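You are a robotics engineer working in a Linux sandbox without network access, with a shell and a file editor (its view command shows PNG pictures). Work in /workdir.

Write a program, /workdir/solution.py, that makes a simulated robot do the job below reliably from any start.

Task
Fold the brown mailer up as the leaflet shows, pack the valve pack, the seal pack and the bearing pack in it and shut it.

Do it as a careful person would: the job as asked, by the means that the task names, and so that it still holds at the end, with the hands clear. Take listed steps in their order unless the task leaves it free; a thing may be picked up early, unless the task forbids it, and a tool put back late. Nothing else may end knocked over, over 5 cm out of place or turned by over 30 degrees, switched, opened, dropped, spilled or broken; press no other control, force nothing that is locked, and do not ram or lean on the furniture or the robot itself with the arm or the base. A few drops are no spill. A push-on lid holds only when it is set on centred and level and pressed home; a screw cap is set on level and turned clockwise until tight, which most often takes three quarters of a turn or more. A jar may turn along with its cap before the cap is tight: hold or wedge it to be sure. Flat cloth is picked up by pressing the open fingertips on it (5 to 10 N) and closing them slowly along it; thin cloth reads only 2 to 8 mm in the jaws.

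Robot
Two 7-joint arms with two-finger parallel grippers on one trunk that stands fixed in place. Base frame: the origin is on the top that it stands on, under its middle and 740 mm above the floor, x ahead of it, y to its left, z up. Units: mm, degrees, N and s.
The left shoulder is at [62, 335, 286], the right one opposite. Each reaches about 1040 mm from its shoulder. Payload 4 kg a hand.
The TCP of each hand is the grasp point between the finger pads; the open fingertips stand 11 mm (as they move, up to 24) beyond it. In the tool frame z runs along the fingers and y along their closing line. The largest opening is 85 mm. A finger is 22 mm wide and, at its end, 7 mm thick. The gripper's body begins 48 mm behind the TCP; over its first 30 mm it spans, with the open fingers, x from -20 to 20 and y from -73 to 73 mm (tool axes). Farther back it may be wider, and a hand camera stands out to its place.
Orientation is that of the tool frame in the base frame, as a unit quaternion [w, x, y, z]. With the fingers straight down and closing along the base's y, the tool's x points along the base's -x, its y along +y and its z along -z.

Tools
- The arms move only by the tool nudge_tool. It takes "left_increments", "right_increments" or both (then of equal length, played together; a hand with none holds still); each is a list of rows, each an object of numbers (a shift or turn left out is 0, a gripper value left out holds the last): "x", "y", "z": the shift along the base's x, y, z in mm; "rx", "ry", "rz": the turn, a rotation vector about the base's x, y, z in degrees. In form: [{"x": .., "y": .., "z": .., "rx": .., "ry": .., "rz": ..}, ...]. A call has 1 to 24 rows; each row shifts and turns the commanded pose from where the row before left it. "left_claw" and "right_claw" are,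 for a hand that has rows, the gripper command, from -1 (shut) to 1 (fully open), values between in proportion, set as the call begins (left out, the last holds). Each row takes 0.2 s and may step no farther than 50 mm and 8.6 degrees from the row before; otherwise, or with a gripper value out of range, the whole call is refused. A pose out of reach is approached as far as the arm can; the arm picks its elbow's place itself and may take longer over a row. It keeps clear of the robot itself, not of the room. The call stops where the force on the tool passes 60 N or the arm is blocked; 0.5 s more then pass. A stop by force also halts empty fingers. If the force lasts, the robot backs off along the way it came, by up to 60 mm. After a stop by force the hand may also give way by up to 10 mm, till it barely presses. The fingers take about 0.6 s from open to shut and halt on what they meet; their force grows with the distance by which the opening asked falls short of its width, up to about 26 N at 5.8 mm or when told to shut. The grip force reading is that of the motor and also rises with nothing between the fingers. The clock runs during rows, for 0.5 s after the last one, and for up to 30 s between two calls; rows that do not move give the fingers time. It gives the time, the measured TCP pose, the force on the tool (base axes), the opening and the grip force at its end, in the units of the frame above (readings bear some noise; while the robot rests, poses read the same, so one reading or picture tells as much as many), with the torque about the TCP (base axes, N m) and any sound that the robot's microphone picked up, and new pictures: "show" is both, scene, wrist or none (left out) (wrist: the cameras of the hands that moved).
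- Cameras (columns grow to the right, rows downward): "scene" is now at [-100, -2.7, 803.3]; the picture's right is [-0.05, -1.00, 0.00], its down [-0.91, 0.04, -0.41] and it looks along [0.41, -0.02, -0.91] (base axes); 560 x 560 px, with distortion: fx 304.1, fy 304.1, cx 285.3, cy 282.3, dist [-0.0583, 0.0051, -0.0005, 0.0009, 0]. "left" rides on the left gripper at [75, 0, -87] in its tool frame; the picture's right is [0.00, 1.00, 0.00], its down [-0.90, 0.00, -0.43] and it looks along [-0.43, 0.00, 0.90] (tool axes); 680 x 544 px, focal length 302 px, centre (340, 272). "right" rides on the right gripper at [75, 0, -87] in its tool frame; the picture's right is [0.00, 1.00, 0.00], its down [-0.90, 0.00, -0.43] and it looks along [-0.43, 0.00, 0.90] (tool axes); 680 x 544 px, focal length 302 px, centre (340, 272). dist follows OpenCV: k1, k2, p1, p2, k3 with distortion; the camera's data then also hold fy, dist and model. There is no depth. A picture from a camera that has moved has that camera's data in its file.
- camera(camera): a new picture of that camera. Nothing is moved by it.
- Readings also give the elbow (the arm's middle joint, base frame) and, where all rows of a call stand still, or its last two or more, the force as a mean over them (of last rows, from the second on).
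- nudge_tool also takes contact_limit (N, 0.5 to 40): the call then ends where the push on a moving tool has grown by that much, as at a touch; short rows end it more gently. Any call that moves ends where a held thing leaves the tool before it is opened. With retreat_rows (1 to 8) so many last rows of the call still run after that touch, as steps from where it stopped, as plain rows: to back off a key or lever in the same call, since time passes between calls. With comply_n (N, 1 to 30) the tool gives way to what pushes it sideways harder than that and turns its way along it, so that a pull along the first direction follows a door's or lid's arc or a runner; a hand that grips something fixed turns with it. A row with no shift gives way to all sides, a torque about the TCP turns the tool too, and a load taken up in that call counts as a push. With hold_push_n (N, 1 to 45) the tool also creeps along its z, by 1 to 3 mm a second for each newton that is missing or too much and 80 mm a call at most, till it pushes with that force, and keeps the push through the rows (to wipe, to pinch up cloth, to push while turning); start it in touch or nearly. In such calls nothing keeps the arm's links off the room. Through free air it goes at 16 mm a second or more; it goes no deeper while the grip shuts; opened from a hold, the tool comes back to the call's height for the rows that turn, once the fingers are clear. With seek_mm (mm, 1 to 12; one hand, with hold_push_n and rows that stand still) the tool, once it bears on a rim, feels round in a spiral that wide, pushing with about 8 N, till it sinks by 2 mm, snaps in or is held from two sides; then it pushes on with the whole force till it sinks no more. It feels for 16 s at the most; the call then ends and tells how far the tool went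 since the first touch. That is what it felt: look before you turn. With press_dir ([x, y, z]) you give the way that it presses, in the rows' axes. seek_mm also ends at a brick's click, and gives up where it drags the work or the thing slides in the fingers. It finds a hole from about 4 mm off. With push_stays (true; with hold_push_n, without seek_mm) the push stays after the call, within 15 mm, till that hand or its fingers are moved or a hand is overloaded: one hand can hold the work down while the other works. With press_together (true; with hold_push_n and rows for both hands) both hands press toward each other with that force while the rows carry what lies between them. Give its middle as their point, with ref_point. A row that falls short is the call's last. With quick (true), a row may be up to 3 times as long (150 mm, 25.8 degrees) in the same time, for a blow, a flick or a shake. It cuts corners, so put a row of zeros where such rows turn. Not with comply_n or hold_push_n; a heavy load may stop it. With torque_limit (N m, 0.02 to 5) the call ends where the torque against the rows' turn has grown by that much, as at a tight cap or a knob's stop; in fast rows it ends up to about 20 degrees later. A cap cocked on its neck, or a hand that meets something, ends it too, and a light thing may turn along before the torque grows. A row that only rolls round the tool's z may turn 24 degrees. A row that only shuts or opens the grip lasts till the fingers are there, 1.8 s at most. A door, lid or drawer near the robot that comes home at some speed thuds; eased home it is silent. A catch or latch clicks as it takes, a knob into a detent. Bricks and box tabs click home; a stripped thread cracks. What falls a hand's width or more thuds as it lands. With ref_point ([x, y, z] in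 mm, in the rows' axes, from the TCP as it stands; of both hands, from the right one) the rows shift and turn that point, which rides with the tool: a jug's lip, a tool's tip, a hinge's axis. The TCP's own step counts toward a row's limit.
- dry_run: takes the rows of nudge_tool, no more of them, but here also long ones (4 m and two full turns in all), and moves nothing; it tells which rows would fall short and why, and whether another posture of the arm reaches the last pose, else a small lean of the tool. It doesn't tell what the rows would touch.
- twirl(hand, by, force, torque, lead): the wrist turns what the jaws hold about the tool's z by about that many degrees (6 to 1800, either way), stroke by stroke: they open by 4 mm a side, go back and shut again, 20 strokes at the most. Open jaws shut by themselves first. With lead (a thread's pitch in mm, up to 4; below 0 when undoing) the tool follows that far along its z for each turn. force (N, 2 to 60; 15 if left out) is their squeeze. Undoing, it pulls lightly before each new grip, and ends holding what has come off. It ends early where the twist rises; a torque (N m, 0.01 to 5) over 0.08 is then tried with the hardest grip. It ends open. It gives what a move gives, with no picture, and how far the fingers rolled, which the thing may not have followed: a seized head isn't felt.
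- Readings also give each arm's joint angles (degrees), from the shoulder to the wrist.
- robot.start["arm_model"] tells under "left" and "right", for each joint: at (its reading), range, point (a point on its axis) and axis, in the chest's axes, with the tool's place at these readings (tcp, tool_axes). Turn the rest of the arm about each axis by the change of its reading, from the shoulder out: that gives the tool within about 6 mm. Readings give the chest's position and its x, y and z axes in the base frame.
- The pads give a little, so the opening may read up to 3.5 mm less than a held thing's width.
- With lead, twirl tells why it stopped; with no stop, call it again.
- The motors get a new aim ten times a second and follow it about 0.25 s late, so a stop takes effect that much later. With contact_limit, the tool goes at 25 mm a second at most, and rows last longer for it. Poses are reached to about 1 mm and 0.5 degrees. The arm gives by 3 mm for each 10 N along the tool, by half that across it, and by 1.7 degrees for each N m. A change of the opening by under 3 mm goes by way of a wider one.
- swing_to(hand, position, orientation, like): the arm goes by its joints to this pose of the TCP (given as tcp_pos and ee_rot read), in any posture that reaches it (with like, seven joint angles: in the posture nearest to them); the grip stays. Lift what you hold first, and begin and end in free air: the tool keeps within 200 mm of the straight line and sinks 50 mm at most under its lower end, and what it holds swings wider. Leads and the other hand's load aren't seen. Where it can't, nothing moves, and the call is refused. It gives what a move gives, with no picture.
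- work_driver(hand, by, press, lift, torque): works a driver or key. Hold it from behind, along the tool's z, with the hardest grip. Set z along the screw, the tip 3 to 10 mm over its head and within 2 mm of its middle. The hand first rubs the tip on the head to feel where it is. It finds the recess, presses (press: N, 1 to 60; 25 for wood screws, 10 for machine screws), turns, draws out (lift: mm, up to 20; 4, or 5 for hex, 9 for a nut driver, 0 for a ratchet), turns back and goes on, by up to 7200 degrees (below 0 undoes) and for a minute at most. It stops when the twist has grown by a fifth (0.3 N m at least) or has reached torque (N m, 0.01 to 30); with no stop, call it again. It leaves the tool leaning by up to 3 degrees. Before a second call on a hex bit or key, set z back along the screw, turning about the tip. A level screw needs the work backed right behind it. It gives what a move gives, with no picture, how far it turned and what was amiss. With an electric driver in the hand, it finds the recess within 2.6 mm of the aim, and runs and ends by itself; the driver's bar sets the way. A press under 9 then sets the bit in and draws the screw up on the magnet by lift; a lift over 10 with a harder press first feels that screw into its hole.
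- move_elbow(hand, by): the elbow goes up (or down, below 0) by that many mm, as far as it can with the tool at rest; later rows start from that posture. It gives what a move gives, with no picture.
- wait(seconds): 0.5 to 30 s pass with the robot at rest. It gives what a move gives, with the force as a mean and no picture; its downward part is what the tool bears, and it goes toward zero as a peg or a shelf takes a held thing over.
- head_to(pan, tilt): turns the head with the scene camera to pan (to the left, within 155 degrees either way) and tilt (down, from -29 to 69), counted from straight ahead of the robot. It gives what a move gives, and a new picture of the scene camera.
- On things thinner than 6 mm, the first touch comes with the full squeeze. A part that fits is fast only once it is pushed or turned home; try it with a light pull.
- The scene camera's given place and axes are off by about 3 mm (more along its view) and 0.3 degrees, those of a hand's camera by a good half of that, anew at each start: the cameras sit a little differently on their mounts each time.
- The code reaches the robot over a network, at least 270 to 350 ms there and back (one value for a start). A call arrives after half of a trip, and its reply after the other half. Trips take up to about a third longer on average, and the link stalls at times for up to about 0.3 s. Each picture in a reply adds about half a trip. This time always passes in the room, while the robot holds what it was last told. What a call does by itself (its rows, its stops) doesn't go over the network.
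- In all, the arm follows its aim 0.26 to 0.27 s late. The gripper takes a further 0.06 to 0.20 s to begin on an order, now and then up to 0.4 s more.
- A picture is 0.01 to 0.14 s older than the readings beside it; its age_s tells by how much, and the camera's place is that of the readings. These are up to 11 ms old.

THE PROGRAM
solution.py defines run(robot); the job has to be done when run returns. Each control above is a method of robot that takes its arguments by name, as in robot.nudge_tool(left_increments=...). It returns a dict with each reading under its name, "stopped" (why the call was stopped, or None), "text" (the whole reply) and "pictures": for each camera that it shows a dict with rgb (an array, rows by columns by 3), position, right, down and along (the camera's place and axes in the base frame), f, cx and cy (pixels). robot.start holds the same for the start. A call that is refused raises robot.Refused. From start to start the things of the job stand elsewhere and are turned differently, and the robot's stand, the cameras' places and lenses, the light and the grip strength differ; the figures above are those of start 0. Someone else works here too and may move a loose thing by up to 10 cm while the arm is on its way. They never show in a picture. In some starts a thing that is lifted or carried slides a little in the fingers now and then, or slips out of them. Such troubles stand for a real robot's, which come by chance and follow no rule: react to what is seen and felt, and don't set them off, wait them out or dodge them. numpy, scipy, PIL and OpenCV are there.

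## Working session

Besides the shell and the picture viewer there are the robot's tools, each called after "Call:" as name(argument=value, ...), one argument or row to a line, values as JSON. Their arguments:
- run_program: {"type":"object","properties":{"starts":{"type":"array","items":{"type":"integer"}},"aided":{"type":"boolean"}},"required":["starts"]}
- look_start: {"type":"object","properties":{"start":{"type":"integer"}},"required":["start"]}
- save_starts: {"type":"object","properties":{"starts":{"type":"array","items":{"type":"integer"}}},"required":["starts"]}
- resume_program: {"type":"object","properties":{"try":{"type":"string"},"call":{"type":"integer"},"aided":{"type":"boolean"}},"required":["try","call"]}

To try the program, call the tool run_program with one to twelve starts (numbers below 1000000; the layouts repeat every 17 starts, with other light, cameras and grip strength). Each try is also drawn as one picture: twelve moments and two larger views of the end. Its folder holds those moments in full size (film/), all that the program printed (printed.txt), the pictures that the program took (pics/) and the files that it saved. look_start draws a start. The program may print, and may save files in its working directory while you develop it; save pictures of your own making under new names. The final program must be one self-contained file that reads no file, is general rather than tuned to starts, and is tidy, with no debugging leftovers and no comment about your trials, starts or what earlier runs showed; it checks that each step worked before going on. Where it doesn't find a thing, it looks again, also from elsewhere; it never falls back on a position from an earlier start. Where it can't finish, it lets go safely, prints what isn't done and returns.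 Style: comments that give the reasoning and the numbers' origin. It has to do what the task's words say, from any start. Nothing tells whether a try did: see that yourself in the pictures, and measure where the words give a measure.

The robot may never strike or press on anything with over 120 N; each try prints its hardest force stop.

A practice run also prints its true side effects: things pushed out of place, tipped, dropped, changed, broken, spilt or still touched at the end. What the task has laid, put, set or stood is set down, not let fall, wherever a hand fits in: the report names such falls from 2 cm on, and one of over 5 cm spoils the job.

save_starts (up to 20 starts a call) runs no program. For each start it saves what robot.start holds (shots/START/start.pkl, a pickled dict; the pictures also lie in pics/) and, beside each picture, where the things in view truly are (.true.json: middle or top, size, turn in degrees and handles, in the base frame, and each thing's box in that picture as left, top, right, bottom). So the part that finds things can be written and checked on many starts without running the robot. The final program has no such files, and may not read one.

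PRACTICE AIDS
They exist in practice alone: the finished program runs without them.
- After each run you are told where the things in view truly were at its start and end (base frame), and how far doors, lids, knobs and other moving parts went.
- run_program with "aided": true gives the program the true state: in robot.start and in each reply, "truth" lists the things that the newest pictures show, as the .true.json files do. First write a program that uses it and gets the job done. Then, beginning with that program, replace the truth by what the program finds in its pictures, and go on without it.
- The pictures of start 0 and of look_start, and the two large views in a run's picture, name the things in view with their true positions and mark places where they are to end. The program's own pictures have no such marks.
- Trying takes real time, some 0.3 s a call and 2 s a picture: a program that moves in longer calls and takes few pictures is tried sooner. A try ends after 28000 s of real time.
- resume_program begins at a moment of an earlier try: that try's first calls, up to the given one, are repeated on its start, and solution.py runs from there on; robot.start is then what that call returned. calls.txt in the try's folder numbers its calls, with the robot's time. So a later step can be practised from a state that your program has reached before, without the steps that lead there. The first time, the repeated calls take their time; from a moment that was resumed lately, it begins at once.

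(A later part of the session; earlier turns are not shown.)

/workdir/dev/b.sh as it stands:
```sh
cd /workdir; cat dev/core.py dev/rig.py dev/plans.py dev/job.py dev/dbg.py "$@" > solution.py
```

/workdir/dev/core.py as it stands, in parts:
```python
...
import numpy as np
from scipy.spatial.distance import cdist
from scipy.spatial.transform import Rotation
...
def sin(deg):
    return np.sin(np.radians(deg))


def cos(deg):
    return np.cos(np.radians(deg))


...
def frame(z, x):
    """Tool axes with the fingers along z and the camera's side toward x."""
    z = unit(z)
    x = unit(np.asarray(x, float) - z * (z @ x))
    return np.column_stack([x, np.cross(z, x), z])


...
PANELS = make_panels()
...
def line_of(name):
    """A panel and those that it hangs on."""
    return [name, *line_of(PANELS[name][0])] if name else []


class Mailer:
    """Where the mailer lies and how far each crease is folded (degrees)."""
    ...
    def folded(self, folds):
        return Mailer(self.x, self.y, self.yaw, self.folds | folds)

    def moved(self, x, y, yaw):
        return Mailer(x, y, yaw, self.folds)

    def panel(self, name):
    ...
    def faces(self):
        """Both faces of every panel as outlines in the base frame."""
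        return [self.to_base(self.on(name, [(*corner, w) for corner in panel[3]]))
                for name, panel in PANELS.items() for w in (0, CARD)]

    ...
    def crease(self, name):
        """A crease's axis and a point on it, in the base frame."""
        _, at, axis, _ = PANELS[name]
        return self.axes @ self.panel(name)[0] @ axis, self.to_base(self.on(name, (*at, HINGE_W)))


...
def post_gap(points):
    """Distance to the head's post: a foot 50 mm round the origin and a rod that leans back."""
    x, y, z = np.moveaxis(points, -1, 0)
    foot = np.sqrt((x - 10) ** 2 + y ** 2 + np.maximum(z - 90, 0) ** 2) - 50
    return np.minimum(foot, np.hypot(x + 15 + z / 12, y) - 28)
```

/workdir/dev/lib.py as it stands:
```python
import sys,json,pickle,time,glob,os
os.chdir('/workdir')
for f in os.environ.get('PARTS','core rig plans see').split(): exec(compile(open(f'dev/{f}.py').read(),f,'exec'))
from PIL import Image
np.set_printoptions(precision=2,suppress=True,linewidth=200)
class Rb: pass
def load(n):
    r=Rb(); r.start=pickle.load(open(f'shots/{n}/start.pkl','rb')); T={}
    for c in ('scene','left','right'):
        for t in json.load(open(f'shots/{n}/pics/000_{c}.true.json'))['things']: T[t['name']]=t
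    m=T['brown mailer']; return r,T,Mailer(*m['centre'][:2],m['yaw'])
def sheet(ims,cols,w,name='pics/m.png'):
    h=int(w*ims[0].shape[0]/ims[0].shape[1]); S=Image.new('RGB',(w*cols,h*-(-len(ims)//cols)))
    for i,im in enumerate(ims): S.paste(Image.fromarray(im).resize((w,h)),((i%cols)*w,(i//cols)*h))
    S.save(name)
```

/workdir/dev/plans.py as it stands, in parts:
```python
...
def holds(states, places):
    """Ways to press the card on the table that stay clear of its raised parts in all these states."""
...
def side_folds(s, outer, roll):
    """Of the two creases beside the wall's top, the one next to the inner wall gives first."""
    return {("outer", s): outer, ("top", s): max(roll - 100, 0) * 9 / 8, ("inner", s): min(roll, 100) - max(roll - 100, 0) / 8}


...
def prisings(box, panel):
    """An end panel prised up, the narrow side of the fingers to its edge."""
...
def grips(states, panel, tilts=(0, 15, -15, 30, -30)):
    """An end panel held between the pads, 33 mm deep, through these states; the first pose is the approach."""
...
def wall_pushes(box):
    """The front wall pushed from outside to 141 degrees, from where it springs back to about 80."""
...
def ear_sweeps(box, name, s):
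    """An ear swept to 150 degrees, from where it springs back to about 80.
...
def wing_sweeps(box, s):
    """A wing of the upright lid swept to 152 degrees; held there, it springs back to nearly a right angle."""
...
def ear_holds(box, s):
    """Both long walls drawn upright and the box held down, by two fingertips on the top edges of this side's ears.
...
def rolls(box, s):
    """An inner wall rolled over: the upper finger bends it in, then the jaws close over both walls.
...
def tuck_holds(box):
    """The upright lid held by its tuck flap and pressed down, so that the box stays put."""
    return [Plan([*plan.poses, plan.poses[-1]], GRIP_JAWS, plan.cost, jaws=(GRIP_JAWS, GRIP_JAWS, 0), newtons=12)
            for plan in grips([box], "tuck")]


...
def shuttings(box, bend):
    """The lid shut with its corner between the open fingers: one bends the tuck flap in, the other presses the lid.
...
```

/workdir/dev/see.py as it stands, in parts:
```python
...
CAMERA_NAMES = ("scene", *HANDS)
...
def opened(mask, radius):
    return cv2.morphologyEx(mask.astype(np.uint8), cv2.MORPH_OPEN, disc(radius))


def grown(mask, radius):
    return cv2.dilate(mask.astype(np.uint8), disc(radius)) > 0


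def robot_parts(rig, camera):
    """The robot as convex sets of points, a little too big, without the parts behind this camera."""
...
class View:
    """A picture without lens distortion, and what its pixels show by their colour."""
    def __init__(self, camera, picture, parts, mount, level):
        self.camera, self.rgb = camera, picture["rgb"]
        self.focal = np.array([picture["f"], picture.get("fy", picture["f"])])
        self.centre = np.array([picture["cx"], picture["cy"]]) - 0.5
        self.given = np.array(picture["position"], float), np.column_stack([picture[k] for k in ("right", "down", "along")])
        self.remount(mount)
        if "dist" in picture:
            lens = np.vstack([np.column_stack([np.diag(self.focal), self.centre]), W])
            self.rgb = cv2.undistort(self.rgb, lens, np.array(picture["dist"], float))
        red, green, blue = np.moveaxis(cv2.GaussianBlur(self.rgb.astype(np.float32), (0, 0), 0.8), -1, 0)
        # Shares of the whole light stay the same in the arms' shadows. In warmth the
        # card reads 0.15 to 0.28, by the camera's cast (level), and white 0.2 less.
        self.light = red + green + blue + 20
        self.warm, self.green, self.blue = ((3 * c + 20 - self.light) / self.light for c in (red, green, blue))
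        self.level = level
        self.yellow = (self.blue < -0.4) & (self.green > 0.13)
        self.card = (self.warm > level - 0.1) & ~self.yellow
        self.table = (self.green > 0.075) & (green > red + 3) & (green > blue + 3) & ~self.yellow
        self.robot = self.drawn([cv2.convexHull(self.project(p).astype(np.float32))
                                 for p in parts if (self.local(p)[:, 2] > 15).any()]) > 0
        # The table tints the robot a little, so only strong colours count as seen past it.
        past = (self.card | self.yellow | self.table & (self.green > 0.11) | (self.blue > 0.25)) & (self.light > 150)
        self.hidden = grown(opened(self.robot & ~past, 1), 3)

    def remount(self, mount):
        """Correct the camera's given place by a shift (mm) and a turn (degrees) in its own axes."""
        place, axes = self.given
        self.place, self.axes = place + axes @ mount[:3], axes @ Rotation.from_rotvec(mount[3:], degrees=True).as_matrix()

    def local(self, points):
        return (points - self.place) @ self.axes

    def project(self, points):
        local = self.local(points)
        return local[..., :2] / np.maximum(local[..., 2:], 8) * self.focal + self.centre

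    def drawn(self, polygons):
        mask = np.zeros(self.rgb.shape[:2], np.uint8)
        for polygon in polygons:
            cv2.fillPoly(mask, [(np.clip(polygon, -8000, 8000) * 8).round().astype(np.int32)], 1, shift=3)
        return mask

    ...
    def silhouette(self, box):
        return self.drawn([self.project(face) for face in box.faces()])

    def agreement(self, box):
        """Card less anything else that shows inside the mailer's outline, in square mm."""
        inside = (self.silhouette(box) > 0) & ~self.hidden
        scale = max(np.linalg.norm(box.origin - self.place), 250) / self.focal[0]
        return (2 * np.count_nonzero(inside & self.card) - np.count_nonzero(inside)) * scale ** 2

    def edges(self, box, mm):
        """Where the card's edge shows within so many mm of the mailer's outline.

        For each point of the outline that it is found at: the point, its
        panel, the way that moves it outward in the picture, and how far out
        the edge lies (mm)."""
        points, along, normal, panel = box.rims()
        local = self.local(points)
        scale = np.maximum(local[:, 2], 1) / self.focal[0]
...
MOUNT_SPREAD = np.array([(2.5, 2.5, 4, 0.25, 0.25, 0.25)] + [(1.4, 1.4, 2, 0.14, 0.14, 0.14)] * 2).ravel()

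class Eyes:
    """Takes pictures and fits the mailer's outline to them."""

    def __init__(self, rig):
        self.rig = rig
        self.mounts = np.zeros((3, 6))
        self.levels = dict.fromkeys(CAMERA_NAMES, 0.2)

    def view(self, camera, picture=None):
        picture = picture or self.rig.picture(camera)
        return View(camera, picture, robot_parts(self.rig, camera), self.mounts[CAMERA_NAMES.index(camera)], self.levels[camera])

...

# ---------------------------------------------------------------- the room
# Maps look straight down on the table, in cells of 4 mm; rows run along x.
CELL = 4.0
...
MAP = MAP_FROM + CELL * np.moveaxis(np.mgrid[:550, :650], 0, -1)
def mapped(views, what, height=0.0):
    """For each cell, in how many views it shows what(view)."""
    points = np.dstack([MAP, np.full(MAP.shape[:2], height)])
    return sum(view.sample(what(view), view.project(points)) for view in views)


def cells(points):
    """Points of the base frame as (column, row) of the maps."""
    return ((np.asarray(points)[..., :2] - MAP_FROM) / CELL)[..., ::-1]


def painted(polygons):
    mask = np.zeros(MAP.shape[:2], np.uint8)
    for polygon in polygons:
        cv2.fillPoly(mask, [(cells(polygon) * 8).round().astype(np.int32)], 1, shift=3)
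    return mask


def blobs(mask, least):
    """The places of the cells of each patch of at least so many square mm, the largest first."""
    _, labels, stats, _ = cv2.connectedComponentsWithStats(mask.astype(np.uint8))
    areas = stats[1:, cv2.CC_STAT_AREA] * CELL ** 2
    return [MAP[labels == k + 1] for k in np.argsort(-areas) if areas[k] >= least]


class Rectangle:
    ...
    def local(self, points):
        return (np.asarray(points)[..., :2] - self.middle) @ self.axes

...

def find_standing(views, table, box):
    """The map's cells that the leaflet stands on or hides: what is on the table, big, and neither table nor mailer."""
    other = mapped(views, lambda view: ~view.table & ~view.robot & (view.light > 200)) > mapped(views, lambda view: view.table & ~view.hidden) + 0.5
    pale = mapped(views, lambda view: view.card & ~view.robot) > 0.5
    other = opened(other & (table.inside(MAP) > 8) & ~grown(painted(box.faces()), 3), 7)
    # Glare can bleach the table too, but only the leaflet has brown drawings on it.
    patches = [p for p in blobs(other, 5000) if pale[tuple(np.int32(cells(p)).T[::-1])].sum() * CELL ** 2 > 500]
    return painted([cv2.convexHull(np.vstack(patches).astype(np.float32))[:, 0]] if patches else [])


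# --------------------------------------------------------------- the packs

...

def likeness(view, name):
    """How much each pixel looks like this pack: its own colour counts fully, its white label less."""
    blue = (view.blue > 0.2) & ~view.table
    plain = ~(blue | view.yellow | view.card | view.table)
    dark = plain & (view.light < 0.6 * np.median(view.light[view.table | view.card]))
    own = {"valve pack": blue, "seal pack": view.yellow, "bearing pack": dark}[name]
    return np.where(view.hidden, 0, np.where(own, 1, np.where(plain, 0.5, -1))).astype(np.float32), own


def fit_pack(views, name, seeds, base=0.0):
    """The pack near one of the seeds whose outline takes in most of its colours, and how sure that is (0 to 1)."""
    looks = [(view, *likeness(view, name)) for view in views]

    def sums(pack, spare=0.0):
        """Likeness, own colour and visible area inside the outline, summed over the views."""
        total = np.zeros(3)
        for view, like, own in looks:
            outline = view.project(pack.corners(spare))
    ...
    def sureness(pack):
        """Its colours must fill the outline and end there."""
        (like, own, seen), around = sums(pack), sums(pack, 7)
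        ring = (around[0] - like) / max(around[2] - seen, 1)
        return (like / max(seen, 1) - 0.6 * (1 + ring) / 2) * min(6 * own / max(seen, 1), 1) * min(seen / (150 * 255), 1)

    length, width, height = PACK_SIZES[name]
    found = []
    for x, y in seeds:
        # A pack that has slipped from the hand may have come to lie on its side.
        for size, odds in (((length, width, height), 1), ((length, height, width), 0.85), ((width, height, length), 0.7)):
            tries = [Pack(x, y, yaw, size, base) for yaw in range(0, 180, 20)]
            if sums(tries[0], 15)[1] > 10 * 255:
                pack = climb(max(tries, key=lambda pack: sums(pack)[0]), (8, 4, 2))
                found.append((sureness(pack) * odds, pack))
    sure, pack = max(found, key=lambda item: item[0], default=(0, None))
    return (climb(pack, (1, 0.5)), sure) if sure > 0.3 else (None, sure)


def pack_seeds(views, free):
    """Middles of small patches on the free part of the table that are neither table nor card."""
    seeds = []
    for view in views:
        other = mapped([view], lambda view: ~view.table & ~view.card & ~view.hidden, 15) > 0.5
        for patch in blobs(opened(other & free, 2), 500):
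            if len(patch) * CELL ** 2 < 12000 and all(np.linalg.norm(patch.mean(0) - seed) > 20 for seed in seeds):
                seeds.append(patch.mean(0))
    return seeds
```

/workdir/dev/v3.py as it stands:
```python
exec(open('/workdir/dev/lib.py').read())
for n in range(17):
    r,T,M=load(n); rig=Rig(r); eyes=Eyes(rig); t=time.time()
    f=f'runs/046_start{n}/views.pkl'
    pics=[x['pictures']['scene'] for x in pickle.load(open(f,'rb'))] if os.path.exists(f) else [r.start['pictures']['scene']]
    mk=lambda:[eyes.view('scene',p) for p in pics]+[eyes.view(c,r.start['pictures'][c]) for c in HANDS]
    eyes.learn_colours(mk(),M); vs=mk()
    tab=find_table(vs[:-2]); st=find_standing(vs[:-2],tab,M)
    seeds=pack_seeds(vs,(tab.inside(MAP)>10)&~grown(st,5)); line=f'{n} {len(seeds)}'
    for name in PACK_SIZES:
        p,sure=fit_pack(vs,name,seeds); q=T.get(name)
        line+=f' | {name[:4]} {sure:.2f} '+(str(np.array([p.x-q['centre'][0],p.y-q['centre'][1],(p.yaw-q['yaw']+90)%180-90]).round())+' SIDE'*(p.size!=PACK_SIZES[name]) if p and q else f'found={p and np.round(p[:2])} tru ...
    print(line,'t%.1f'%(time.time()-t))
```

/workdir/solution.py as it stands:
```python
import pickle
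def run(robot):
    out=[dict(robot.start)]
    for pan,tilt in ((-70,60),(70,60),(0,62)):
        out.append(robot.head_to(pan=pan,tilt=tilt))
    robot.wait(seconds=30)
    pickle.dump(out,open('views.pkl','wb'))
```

```bash
cd /workdir && cat > dev/v4.py <<'E'
exec(open('/workdir/dev/lib.py').read())
ims=[]
for n in (0,2,3,5,8,9,13,16):
    r,T,M=load(n); rig=Rig(r); eyes=Eyes(rig)
    for name in ('seal pack','bearing pack'):
      for c in CAMERA_NAMES:
        v=eyes.view(c,r.start['pictures'][c]); q=v.project(np.array(T[name]['centre'],float)) if name in T else [0,0]
        if 30<q[0]<v.rgb.shape[1]-30 and 30<q[1]<v.rgb.shape[0]-30 and not v.robot[int(q[1]),int(q[0])]:
            k=20 if c=='scene' else 30; w=slice(int(q[1])-k,int(q[1])+k),slice(int(q[0])-k,int(q[0])+k)
            cl=np.zeros_like(v.rgb); cl[v.table]=(0,140,0); cl[v.card]=(150,80,0); cl[v.yellow]=(255,255,0); cl[likeness(v,'bearing pack')[1]]=(0,0,255); cl[v.hidden]=(255,0,255)
            ims+=[v.rgb[w].copy(),cl[w].copy()]
            if name=='seal pack':
                i=np.unravel_index(v.blue[w].argmin(),v.blue[w].shape); print(n,c,v.rgb[w][i],v.blue[w][i].round(2),v.green[w][i].round(2))
sheet(ims,12,120)
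E
python3 dev/v4.py
```

```text
0 scene [255 254  71] -0.58 0.29
2 scene [255 240  93] -0.49 0.21
3 scene [203 178  60] -0.53 0.19
5 scene [71 59  4] -0.63 0.23
5 left [127  89   0] -0.85 0.21
5 right [102  73   0] -0.83 0.21
8 scene [222 180  44] -0.63 0.19
9 scene [236 199  47] -0.66 0.22
13 scene [154 125  26] -0.65 0.21
13 left [79 65  2] -0.79 0.27
16 scene [88 76 19] -0.59 0.22
```

View /workdir/pics/m.png

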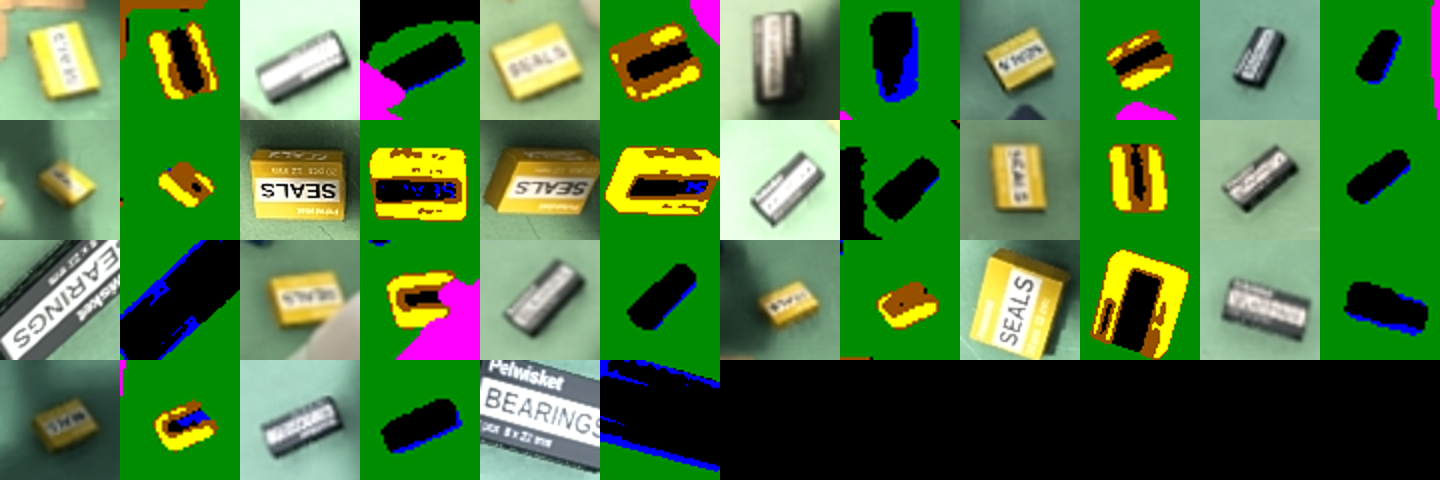

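```bash
cd /workdir && python3 - <<'E'
s=open('dev/see.py').read()
s=s.replace("self.yellow = (self.blue < -0.4) & (self.green > 0.13)","self.yellow = (self.blue < -0.34) & (self.green > 0.11) & (red > green)")
a=s.index("def likeness"); b=s.index("def fit_pack")
s=s[:a]+'''def likeness(view, name):
    """How much each pixel looks like this pack: its own colour counts fully, its white label less."""
    blue = (view.blue > 0.2) & ~view.table
    plain = ~(blue | view.yellow | view.card | view.table)
    if name == "bearing pack":
        own = plain & (view.light < 0.9 * cv2.blur(view.light, (21, 21)))
    else:
        own = blue if name == "valve pack" else view.yellow
    # Blurred into the label, yellow takes on the card's colour.
    plain |= view.card & grown(own, 3) & (name == "seal pack")
    return np.where(view.hidden, 0, np.where(own, 1, np.where(plain, 0.8, -1))).astype(np.float32), own


'''+s[b:]
s=s.replace("def fit_pack(views, name, seeds, base=0.0):","def fit_pack(views, name, seeds, base=0.0, tumbled=False):")
s=s.replace("(like / max(seen, 1) - 0.6 * (1 + ring) / 2) * min(6 * own / max(seen, 1), 1)","(like / max(seen, 1) - (1 + ring) / 2) * min(8 * own / max(seen, 1), 1)")
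s=s.replace("((width, height, length), 0.7)):","((width, height, length), 0.7))[:1 + 2 * tumbled]:")
s=s.replace("mapped([view], lambda view: ~view.table & ~view.card & ~view.hidden, 15)","mapped([view], lambda view: ~view.table & ~(view.card & ~grown(view.yellow, 3)) & ~view.hidden, 15)")
s=s.replace("blobs(opened(other & free, 2), 500)","blobs(opened(other & free, 1), 500)")
open('dev/see.py','w').write(s)
E
python3 dev/v3.py
```

```text
0 6 | valv 0.77 [1. 0. 0.] | seal 0.61 [ 1.  1. -2.] | bear 0.30 found=None true=[166.0, 316.0] t1.0
1 5 | valv 0.81 [-1. -1.  0.] | seal 0.69 [-2. -5. -2.] | bear 0.47 [-354. -636.   71.] t0.9
2 3 | valv 0.76 [-3. -1.  0.] | seal 0.62 [2. 7. 2.] | bear 0.40 [ 9.  5. 10.] t0.8
3 8 | valv 0.71 [ 1. -2. -1.] | seal 0.48 [ 0.  3. -1.] | bear 0.21 found=None true=[66.0, 654.0] t3.2
4 5 | valv 0.74 [ 5. -4. -1.] | seal 0.70 [ 6. -5. -2.] | bear 0.59 [-1.  0. -1.] t0.9
5 13 | valv 0.78 [0. 2. 0.] | seal 0.71 [ 1. -1.  1.] | bear 0.16 found=None true=[90.0, 158.0] t3.7
6 12 | valv 0.64 [ 1. -2. -2.] | seal 0.71 [-2.  1.  1.] | bear 0.51 [-2.  3. -1.] t3.7
7 6 | valv 0.76 [2. 1. 1.] | seal 0.78 [2. 3. 0.] | bear 0.24 found=None true=[249.0, 392.0] t1.0
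8 5 | valv 0.78 [-1. -0.  0.] | seal 0.72 [3. 5. 0.] | bear 0.43 [-511. -489.   62.] t1.0
9 6 | valv 0.71 [-4.  1. -1.] | seal 0.74 [ 1. -6. -1.] | bear 0.53 [-13.   8.   0.] t1.2
10 7 | valv 0.73 [-4.  2.  1.] | seal 0.67 [-1. -1.  0.] | bear 0.14 found=None true=[254.0, -447.0] t3.2
11 4 | valv 0.00 found=None true=[247.0, -588.0] | seal 0.61 [ 1.  2. -2.] | bear 0.31 [ 4. -2.  6.] t1.5
12 4 | valv 0.74 [1. 2. 0.] | seal 0.65 [ 8. -4.  2.] | bear 0.37 [ 5. -3. -4.] t0.9
13 16 | valv 0.68 [ 3. -1. -1.] | seal 0.66 [ 1. -2.  0.] | bear 0.27 found=None true=[167.0, 127.0] t6.4
14 10 | valv 0.81 [-3. -1.  0.] | seal 0.67 [-1. -0. -1.] | bear 0.10 found=None true=[117.0, 215.0] t1.9
15 2 | valv 0.66 [-4. -5.  0.] | seal 0.78 [ 2. -3.  0.] | bear -0.08 found=None true=[224.0, 497.0] t0.7
16 5 | valv 0.84 [ 4. -0.  1.] | seal 0.58 [-3.  1.  3.] | bear 0.70 [-3.  0.  1.] t1.0
```

```bash
cd /workdir && python3 - <<'E'
s=open('dev/see.py').read()
s=s.replace('''        own = plain & (view.light < 0.9 * cv2.blur(view.light, (21, 21)))
''','''        # Its dark rim is so thin that from afar it only darkens the table's green.
        own = grown(plain, 2) & (view.light < 0.85 * cv2.blur(view.light, (21, 21)))
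        plain = grown(plain, 1)
''')
open('dev/see.py','w').write(s)
E
python3 dev/v3.py | sed 's/.*| bear/bear/' | tr '\n' ';'
```

```text
bear 0.60 [-2. -1.  3.] t1.2;bear 0.42 [-353. -642.   70.] t0.9;bear 0.73 [5. 4. 2.] t0.8;bear 0.67 [3. 9. 1.] t3.4;bear 0.73 [1. 1. 0.] t1.0;bear 0.29 found=None true=[90.0, 158.0] t4.4;bear 0.66 [ 1.  2. -1.] t4.1;bear 0.68 [0. 4. 1.] t1.0;bear 0.53 [-1.  0. -1.] t1.1;bear 0.64 [-11.   8.  -1.] t1.3;bear 0.60 [-7.  1.  2.] t3.1;bear 0.71 [-1. -1. -2.] t1.7;bear 0.72 [ 4. -3.  1.] t0.9;bear 0.45 [ 0. -3. -3.] t6.3;bear 0.54 [ 2. -1.  1.] t1.9;bear 0.21 found=None true=[224.0, 497.0] t0.9;bear 0.79 [-3. -0.  0.] t1.1;
```

```bash
cd /workdir && df -h /workdir | tail -1 && cp dev/job.py dev/job_old.py && python3 - <<'E'
s=open('dev/see.py').read()
# --- View.classify
a=s.index("        self.level = level\n"); b=s.index("    def remount")
s=s[:a]+'''        self.yellow = (self.blue < -0.34) & (self.green > 0.11) & (red > green)
        self.table = (self.green > 0.075) & (green > red + 3) & (green > blue + 3) & ~self.yellow
        self.robot = self.drawn([cv2.convexHull(self.project(p).astype(np.float32))
                                 for p in parts if (self.local(p)[:, 2] > 15).any()]) > 0
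        self.classify(level)

    def classify(self, level):
        self.level = level
        self.card = (self.warm > level - 0.1) & ~self.yellow
        # The table tints the robot a little, so only strong colours count as seen past it.
        past = (self.card | self.yellow | self.table & (self.green > 0.11) | (self.blue > 0.25)) & (self.light > 150)
        self.hidden = grown(opened(self.robot & ~past, 1), 3)

'''+s[b:]
a=s.index("    def agreement"); b=s.index("    def edges")
s=s[:a]+'''    def agreement(self, box):
        """How much card, and how much else, shows inside the mailer's outline, in square mm."""
        inside = (self.silhouette(box) > 0) & ~self.hidden
        card = np.count_nonzero(inside & self.card)
        scale = max(np.linalg.norm(box.origin - self.place), 250) / self.focal[0]
        return np.array([card, np.count_nonzero(inside) - card]) * scale ** 2

'''+s[b:]
a=s.index("class Eyes"); b=s.index("# ---------------------------------------------------------------- the room")
s=s[:a]+'''def agreement(views, box):
    return sum(view.agreement(box) for view in views) @ (1, -1)


def climbed(views, box, steps):
    """The place near the mailer's where its outline takes in most card."""
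    best = agreement(views, box)
    for step in steps:
        for _ in range(6):
            moves = [box.moved(*(np.array([box.x, box.y, box.yaw]) + s * step * way)) for way in (U, V, W / 3) for s in (1, -1)]
            scores = [agreement(views, move) for move in moves]
            if max(scores) <= best:
                break
            best, box = max(scores), moves[np.argmax(scores)]
    return box


def swept(views, box, name):
    """The fold at which a panel best covers the card in view; where the views cannot tell, the expected one."""
    angles = box.folds[name] + np.arange(-120, 61, 8)
    angles = angles[(angles > -25) & (angles < 135)]
    scores = [agreement(views, box.folded({name: a})) - 10 * abs(a - box.folds[name]) for a in angles]
    return box.folded({name: angles[np.argmax(scores)]})


class Eyes:
    """Takes pictures, fits the mailer's outline to them, and learns from that how the cameras sit."""

    def __init__(self, rig):
        self.rig = rig
        self.mounts, self.doubt = np.zeros(18), np.diag(MOUNT_SPREAD ** 2)
        self.levels = dict.fromkeys(CAMERA_NAMES, 0.2)

    def mount(self, camera, mounts):
        return mounts.reshape(3, 6)[CAMERA_NAMES.index(camera)]

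    def view(self, camera, picture=None):
        picture = picture or self.rig.picture(camera)
        return View(camera, picture, robot_parts(self.rig, camera), self.mount(camera, self.mounts), self.levels[camera])

    def learn_colours(self, views, box):
        for camera in CAMERA_NAMES:
            own = [view for view in views if view.camera == camera]
            warmth = np.concatenate([view.warm[(view.silhouette(box) > 0) & ~view.hidden] for view in own])
            if len(warmth) > 2000:
                self.levels[camera] = float(np.median(warmth))
            for view in own:
                view.classify(self.levels[camera])

    def fit(self, views, guess, loose, far):
        """The mailer that best fits the card's edges, with the cameras' mounts that go with it.

        loose tells for folds by how many degrees they may be off; far does so
        for the place, in mm. Gauss-Newton steps, each on the edges that lie
        nearest to the last outline, within an ever narrower band."""
        prior = block_diag(np.diag(np.array([far, far, far / 2.5, *loose.values()]) ** -2.0), np.linalg.inv(self.doubt))
        moves = np.array([[name in line_of(panel) for name in loose] for panel in PANELS]).reshape(len(PANELS), -1)
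        change, box = np.zeros(len(prior)), guess
        for band in np.geomspace(1.6 * max(far, min(1.2 * max(loose.values(), default=0), 14)), 2.5, 9):
            stiffness, pull, fitting = prior.copy(), -prior @ change, 0
            for view in views:
                view.remount(self.mount(view.camera, self.mounts + change[-18:]))
                points, panel, way, out, scale = view.edges(box, band)
                turning = lambda axis, about: np.radians((np.cross(axis, points - about) * way).sum(1))
                columns = [way[:, 0], way[:, 1], turning(W, box.origin)]
                columns += [turning(*box.crease(name)) * moves[panel, k] for k, name in enumerate(loose)]
                for camera in CAMERA_NAMES:
                    own = -1.0 * (camera == view.camera)
                    columns += [own * way @ a for a in view.axes.T] + [own * turning(a, view.place) for a in view.axes.T]
                slopes = np.column_stack(columns)
                # An edge is good to half a pixel and the outline to 0.7 mm; neighbours err alike, so count one in five.
                noise = np.hypot(0.7, scale / 2)
                weights = 0.2 / noise ** 2 / (1 + (out / np.maximum(band / 3, noise)) ** 2)
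                stiffness += slopes.T @ (slopes * weights[:, None])
                pull += slopes.T @ (out * weights)
                fitting += np.count_nonzero(abs(out) < 1.5 * noise)
            change += np.linalg.solve(stiffness, pull)
            box = guess.moved(guess.x + change[0], guess.y + change[1], guess.yaw + change[2]).folded(
                {name: guess.folds[name] + angle for name, angle in zip(loose, change[3:])})
        doubt = np.linalg.inv(stiffness)
        card, other = sum(view.agreement(box) for view in views)
        return Fit(box, dict(zip(("x", "y", "yaw", *loose), np.sqrt(np.diag(doubt)))), fitting, other / max(card + other, 1),
                   self.mounts + change[-18:], doubt[-18:, -18:])

    def adopt(self, fit):
        """Keep the mounts of a good fit. Fits share their errors, so some doubt always stays."""
        self.mounts, self.doubt = fit.mounts, fit.doubt + np.diag((0.06 * MOUNT_SPREAD) ** 2)


# spread: what is left open of the place and of each fold; edges: how many points
# of the outline lie on an edge; stray: the share of the outline that shows no card.
Fit = collections.namedtuple("Fit", "box spread edges stray mounts doubt")


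'''+s[b:]
a=s.index("def find_standing"); b=s.index("# --------------------------------------------------------------- the packs")
s=s[:a]+'''class Room:
    """The table, the leaflet that stands at its back and the walls that may stand round it."""

    def __init__(self, views, table, box):
        self.table = table
        other = mapped(views, lambda view: ~view.table & ~view.robot & (view.light > 200))
        other = other > mapped(views, lambda view: view.table & ~view.hidden) + 0.5
        other = opened(other & (table.inside(MAP) > 8) & ~grown(painted(box.faces()), 3), 7)
        # Glare can bleach the table too, but only the leaflet has brown drawings on it.
        brown = mapped(views, lambda view: view.card & ~view.robot) > 0.5
        patches = [patch for patch in blobs(other, 5000) if at(brown, patch).sum() * CELL ** 2 > 500]
        hulls = [cv2.convexHull(np.vstack(patches).astype(np.float32))[:, 0]] if patches else []
        self.to_leaflet = CELL * cv2.distanceTransform(1 - painted(hulls), cv2.DIST_L2, 5)
        across = table.local(hulls[0] if hulls else [2 * table.middle - box.origin[:2]])[:, 1]
        self.back = np.sign(across.mean())
        self.foot = (self.back * across).min()

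    def gap(self, points):
        """Distance to the leaflet, which leans back by 36 degrees and is 265 mm high, and to the walls.

        A wall is taken to stand at the table's back and 170 mm beyond each end;
        the front is where a person would stand."""
        along, across = np.moveaxis(self.table.local(points), -1, 0)
        across, z = across * self.back, points[..., 2]
        leaflet = np.maximum(at(self.to_leaflet, points) - 3, np.maximum(z * sin(36) - (across - self.foot) * cos(36), z - 270))
        return np.minimum(leaflet, np.minimum(self.table.half[1] + 20 - across, self.table.half[0] + 170 - abs(along)))


'''+s[b:]
s=s.replace('''def painted(polygons):''','''def at(image, points):
    """A map's values at points of the base frame."""
    index = np.clip(cells(points).round().astype(int), 0, np.array(image.shape[::-1]) - 1)
    return image[index[..., 1], index[..., 0]]


def painted(polygons):''')
open('dev/see.py','w').write(s)
c=open('dev/core.py').read()
c=c.replace("from scipy.spatial.distance import cdist","from scipy.linalg import block_diag\nfrom scipy.spatial.distance import cdist")
c=c.replace("np.hypot(x + 15 + z / 12, y) - 28","np.hypot(x + (z - 100) / 5, y) - 30")
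c=c.replace('''        return Mailer(x, y, yaw, self.folds)
''','''        box = Mailer(x, y, yaw)
        box.folds, box.placed = self.folds, self.placed
        return box
''')
open('dev/core.py','w').write(c)
E
sed -i 's/def at(image, points)/def read(image, points)/; s/if at(brown, patch)/if read(brown, patch)/; s/np.maximum(at(self.to_leaflet/np.maximum(read(self.to_leaflet/' dev/see.py
cat > dev/t7.py <<'E'
exec(open('/workdir/dev/lib.py').read())
def T(name,f):
    t=time.time(); r=f(); print(name,len(r),round(time.time()-t,2))
b=Mailer(0,0,0); T('prise',lambda:prisings(b,'front')); T('holds',lambda:holds([b.folded({'front':100})],[(u, v) for v in (35, 52) for u in (30, -30, 70, -70)]))
b=b.folded({'front':58,'back':70}); T('wall',lambda:wall_pushes(b)); b=b.folded({'front':80})
T('ear',lambda:ear_sweeps(b,'front ear',1)); T('ear',lambda:ear_sweeps(b,'back ear',1)); T('holds',lambda:holds([b],[(-45,-10),(0,-10),(-70,-10),(-45,20)]))
b=b.folded({(n,s):80 for n in('front ear','back ear') for s in(1,-1)}); T('prise',lambda:prisings(b,('inner',1)))
T('grips',lambda:grips([b.folded(side_folds(1,a,58)) for a in range(0,97,8)],('inner',1)))
b=b.folded(side_folds(1,50,50)|side_folds(-1,50,50)); T('earhold',lambda:ear_holds(b,1)); T('roll',lambda:rolls(b.folded({'back':92}),1))
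b=b.folded({'back':90,'front':90}|side_folds(1,90,180)|side_folds(-1,90,180)); T('wing',lambda:wing_sweeps(b,1)); T('tuckh',lambda:tuck_holds(b)); T('shut',lambda:shuttings(b.folded({'tuck':53}),120))
E
python3 dev/t7.py
```

```text
/dev/vda        252G  1.9G   80G   3% /
prise 40 0.1
holds 292 0.31
wall 160 1.49
ear 94 1.69
ear 15 0.71
holds 128 0.54
prise 10 0.05
grips 7 0.12
earhold 6 0.03
roll 6 0.1
wing 70 1.58
tuckh 50 0.03
shut 36 0.32
```

```bash
cd /workdir; wc -l dev/*.py; cat dev/b.sh
```

```text
    37 dev/base0.py
    65 dev/base1.py
   376 dev/core.py
    58 dev/dbg.py
    33 dev/e1.py
    23 dev/e2.py
    10 dev/e3.py
    19 dev/grip.py
   305 dev/job.py
   305 dev/job_old.py
    42 dev/kin.py
    25 dev/lay.py
    15 dev/lib.py
    61 dev/mock.py
   295 dev/plans.py
    21 dev/rect.py
   271 dev/rig.py
   421 dev/see.py
    19 dev/t1.py
     9 dev/t2.py
    16 dev/t3.py
    14 dev/t4.py
    12 dev/t5.py
    12 dev/t6.py
    10 dev/t7.py
    20 dev/top.py
    19 dev/v1.py
    13 dev/v2.py
    13 dev/v3.py
    14 dev/v4.py
  2553 total
cd /workdir; cat dev/core.py dev/rig.py dev/plans.py dev/job.py dev/dbg.py "$@" > solution.py
```

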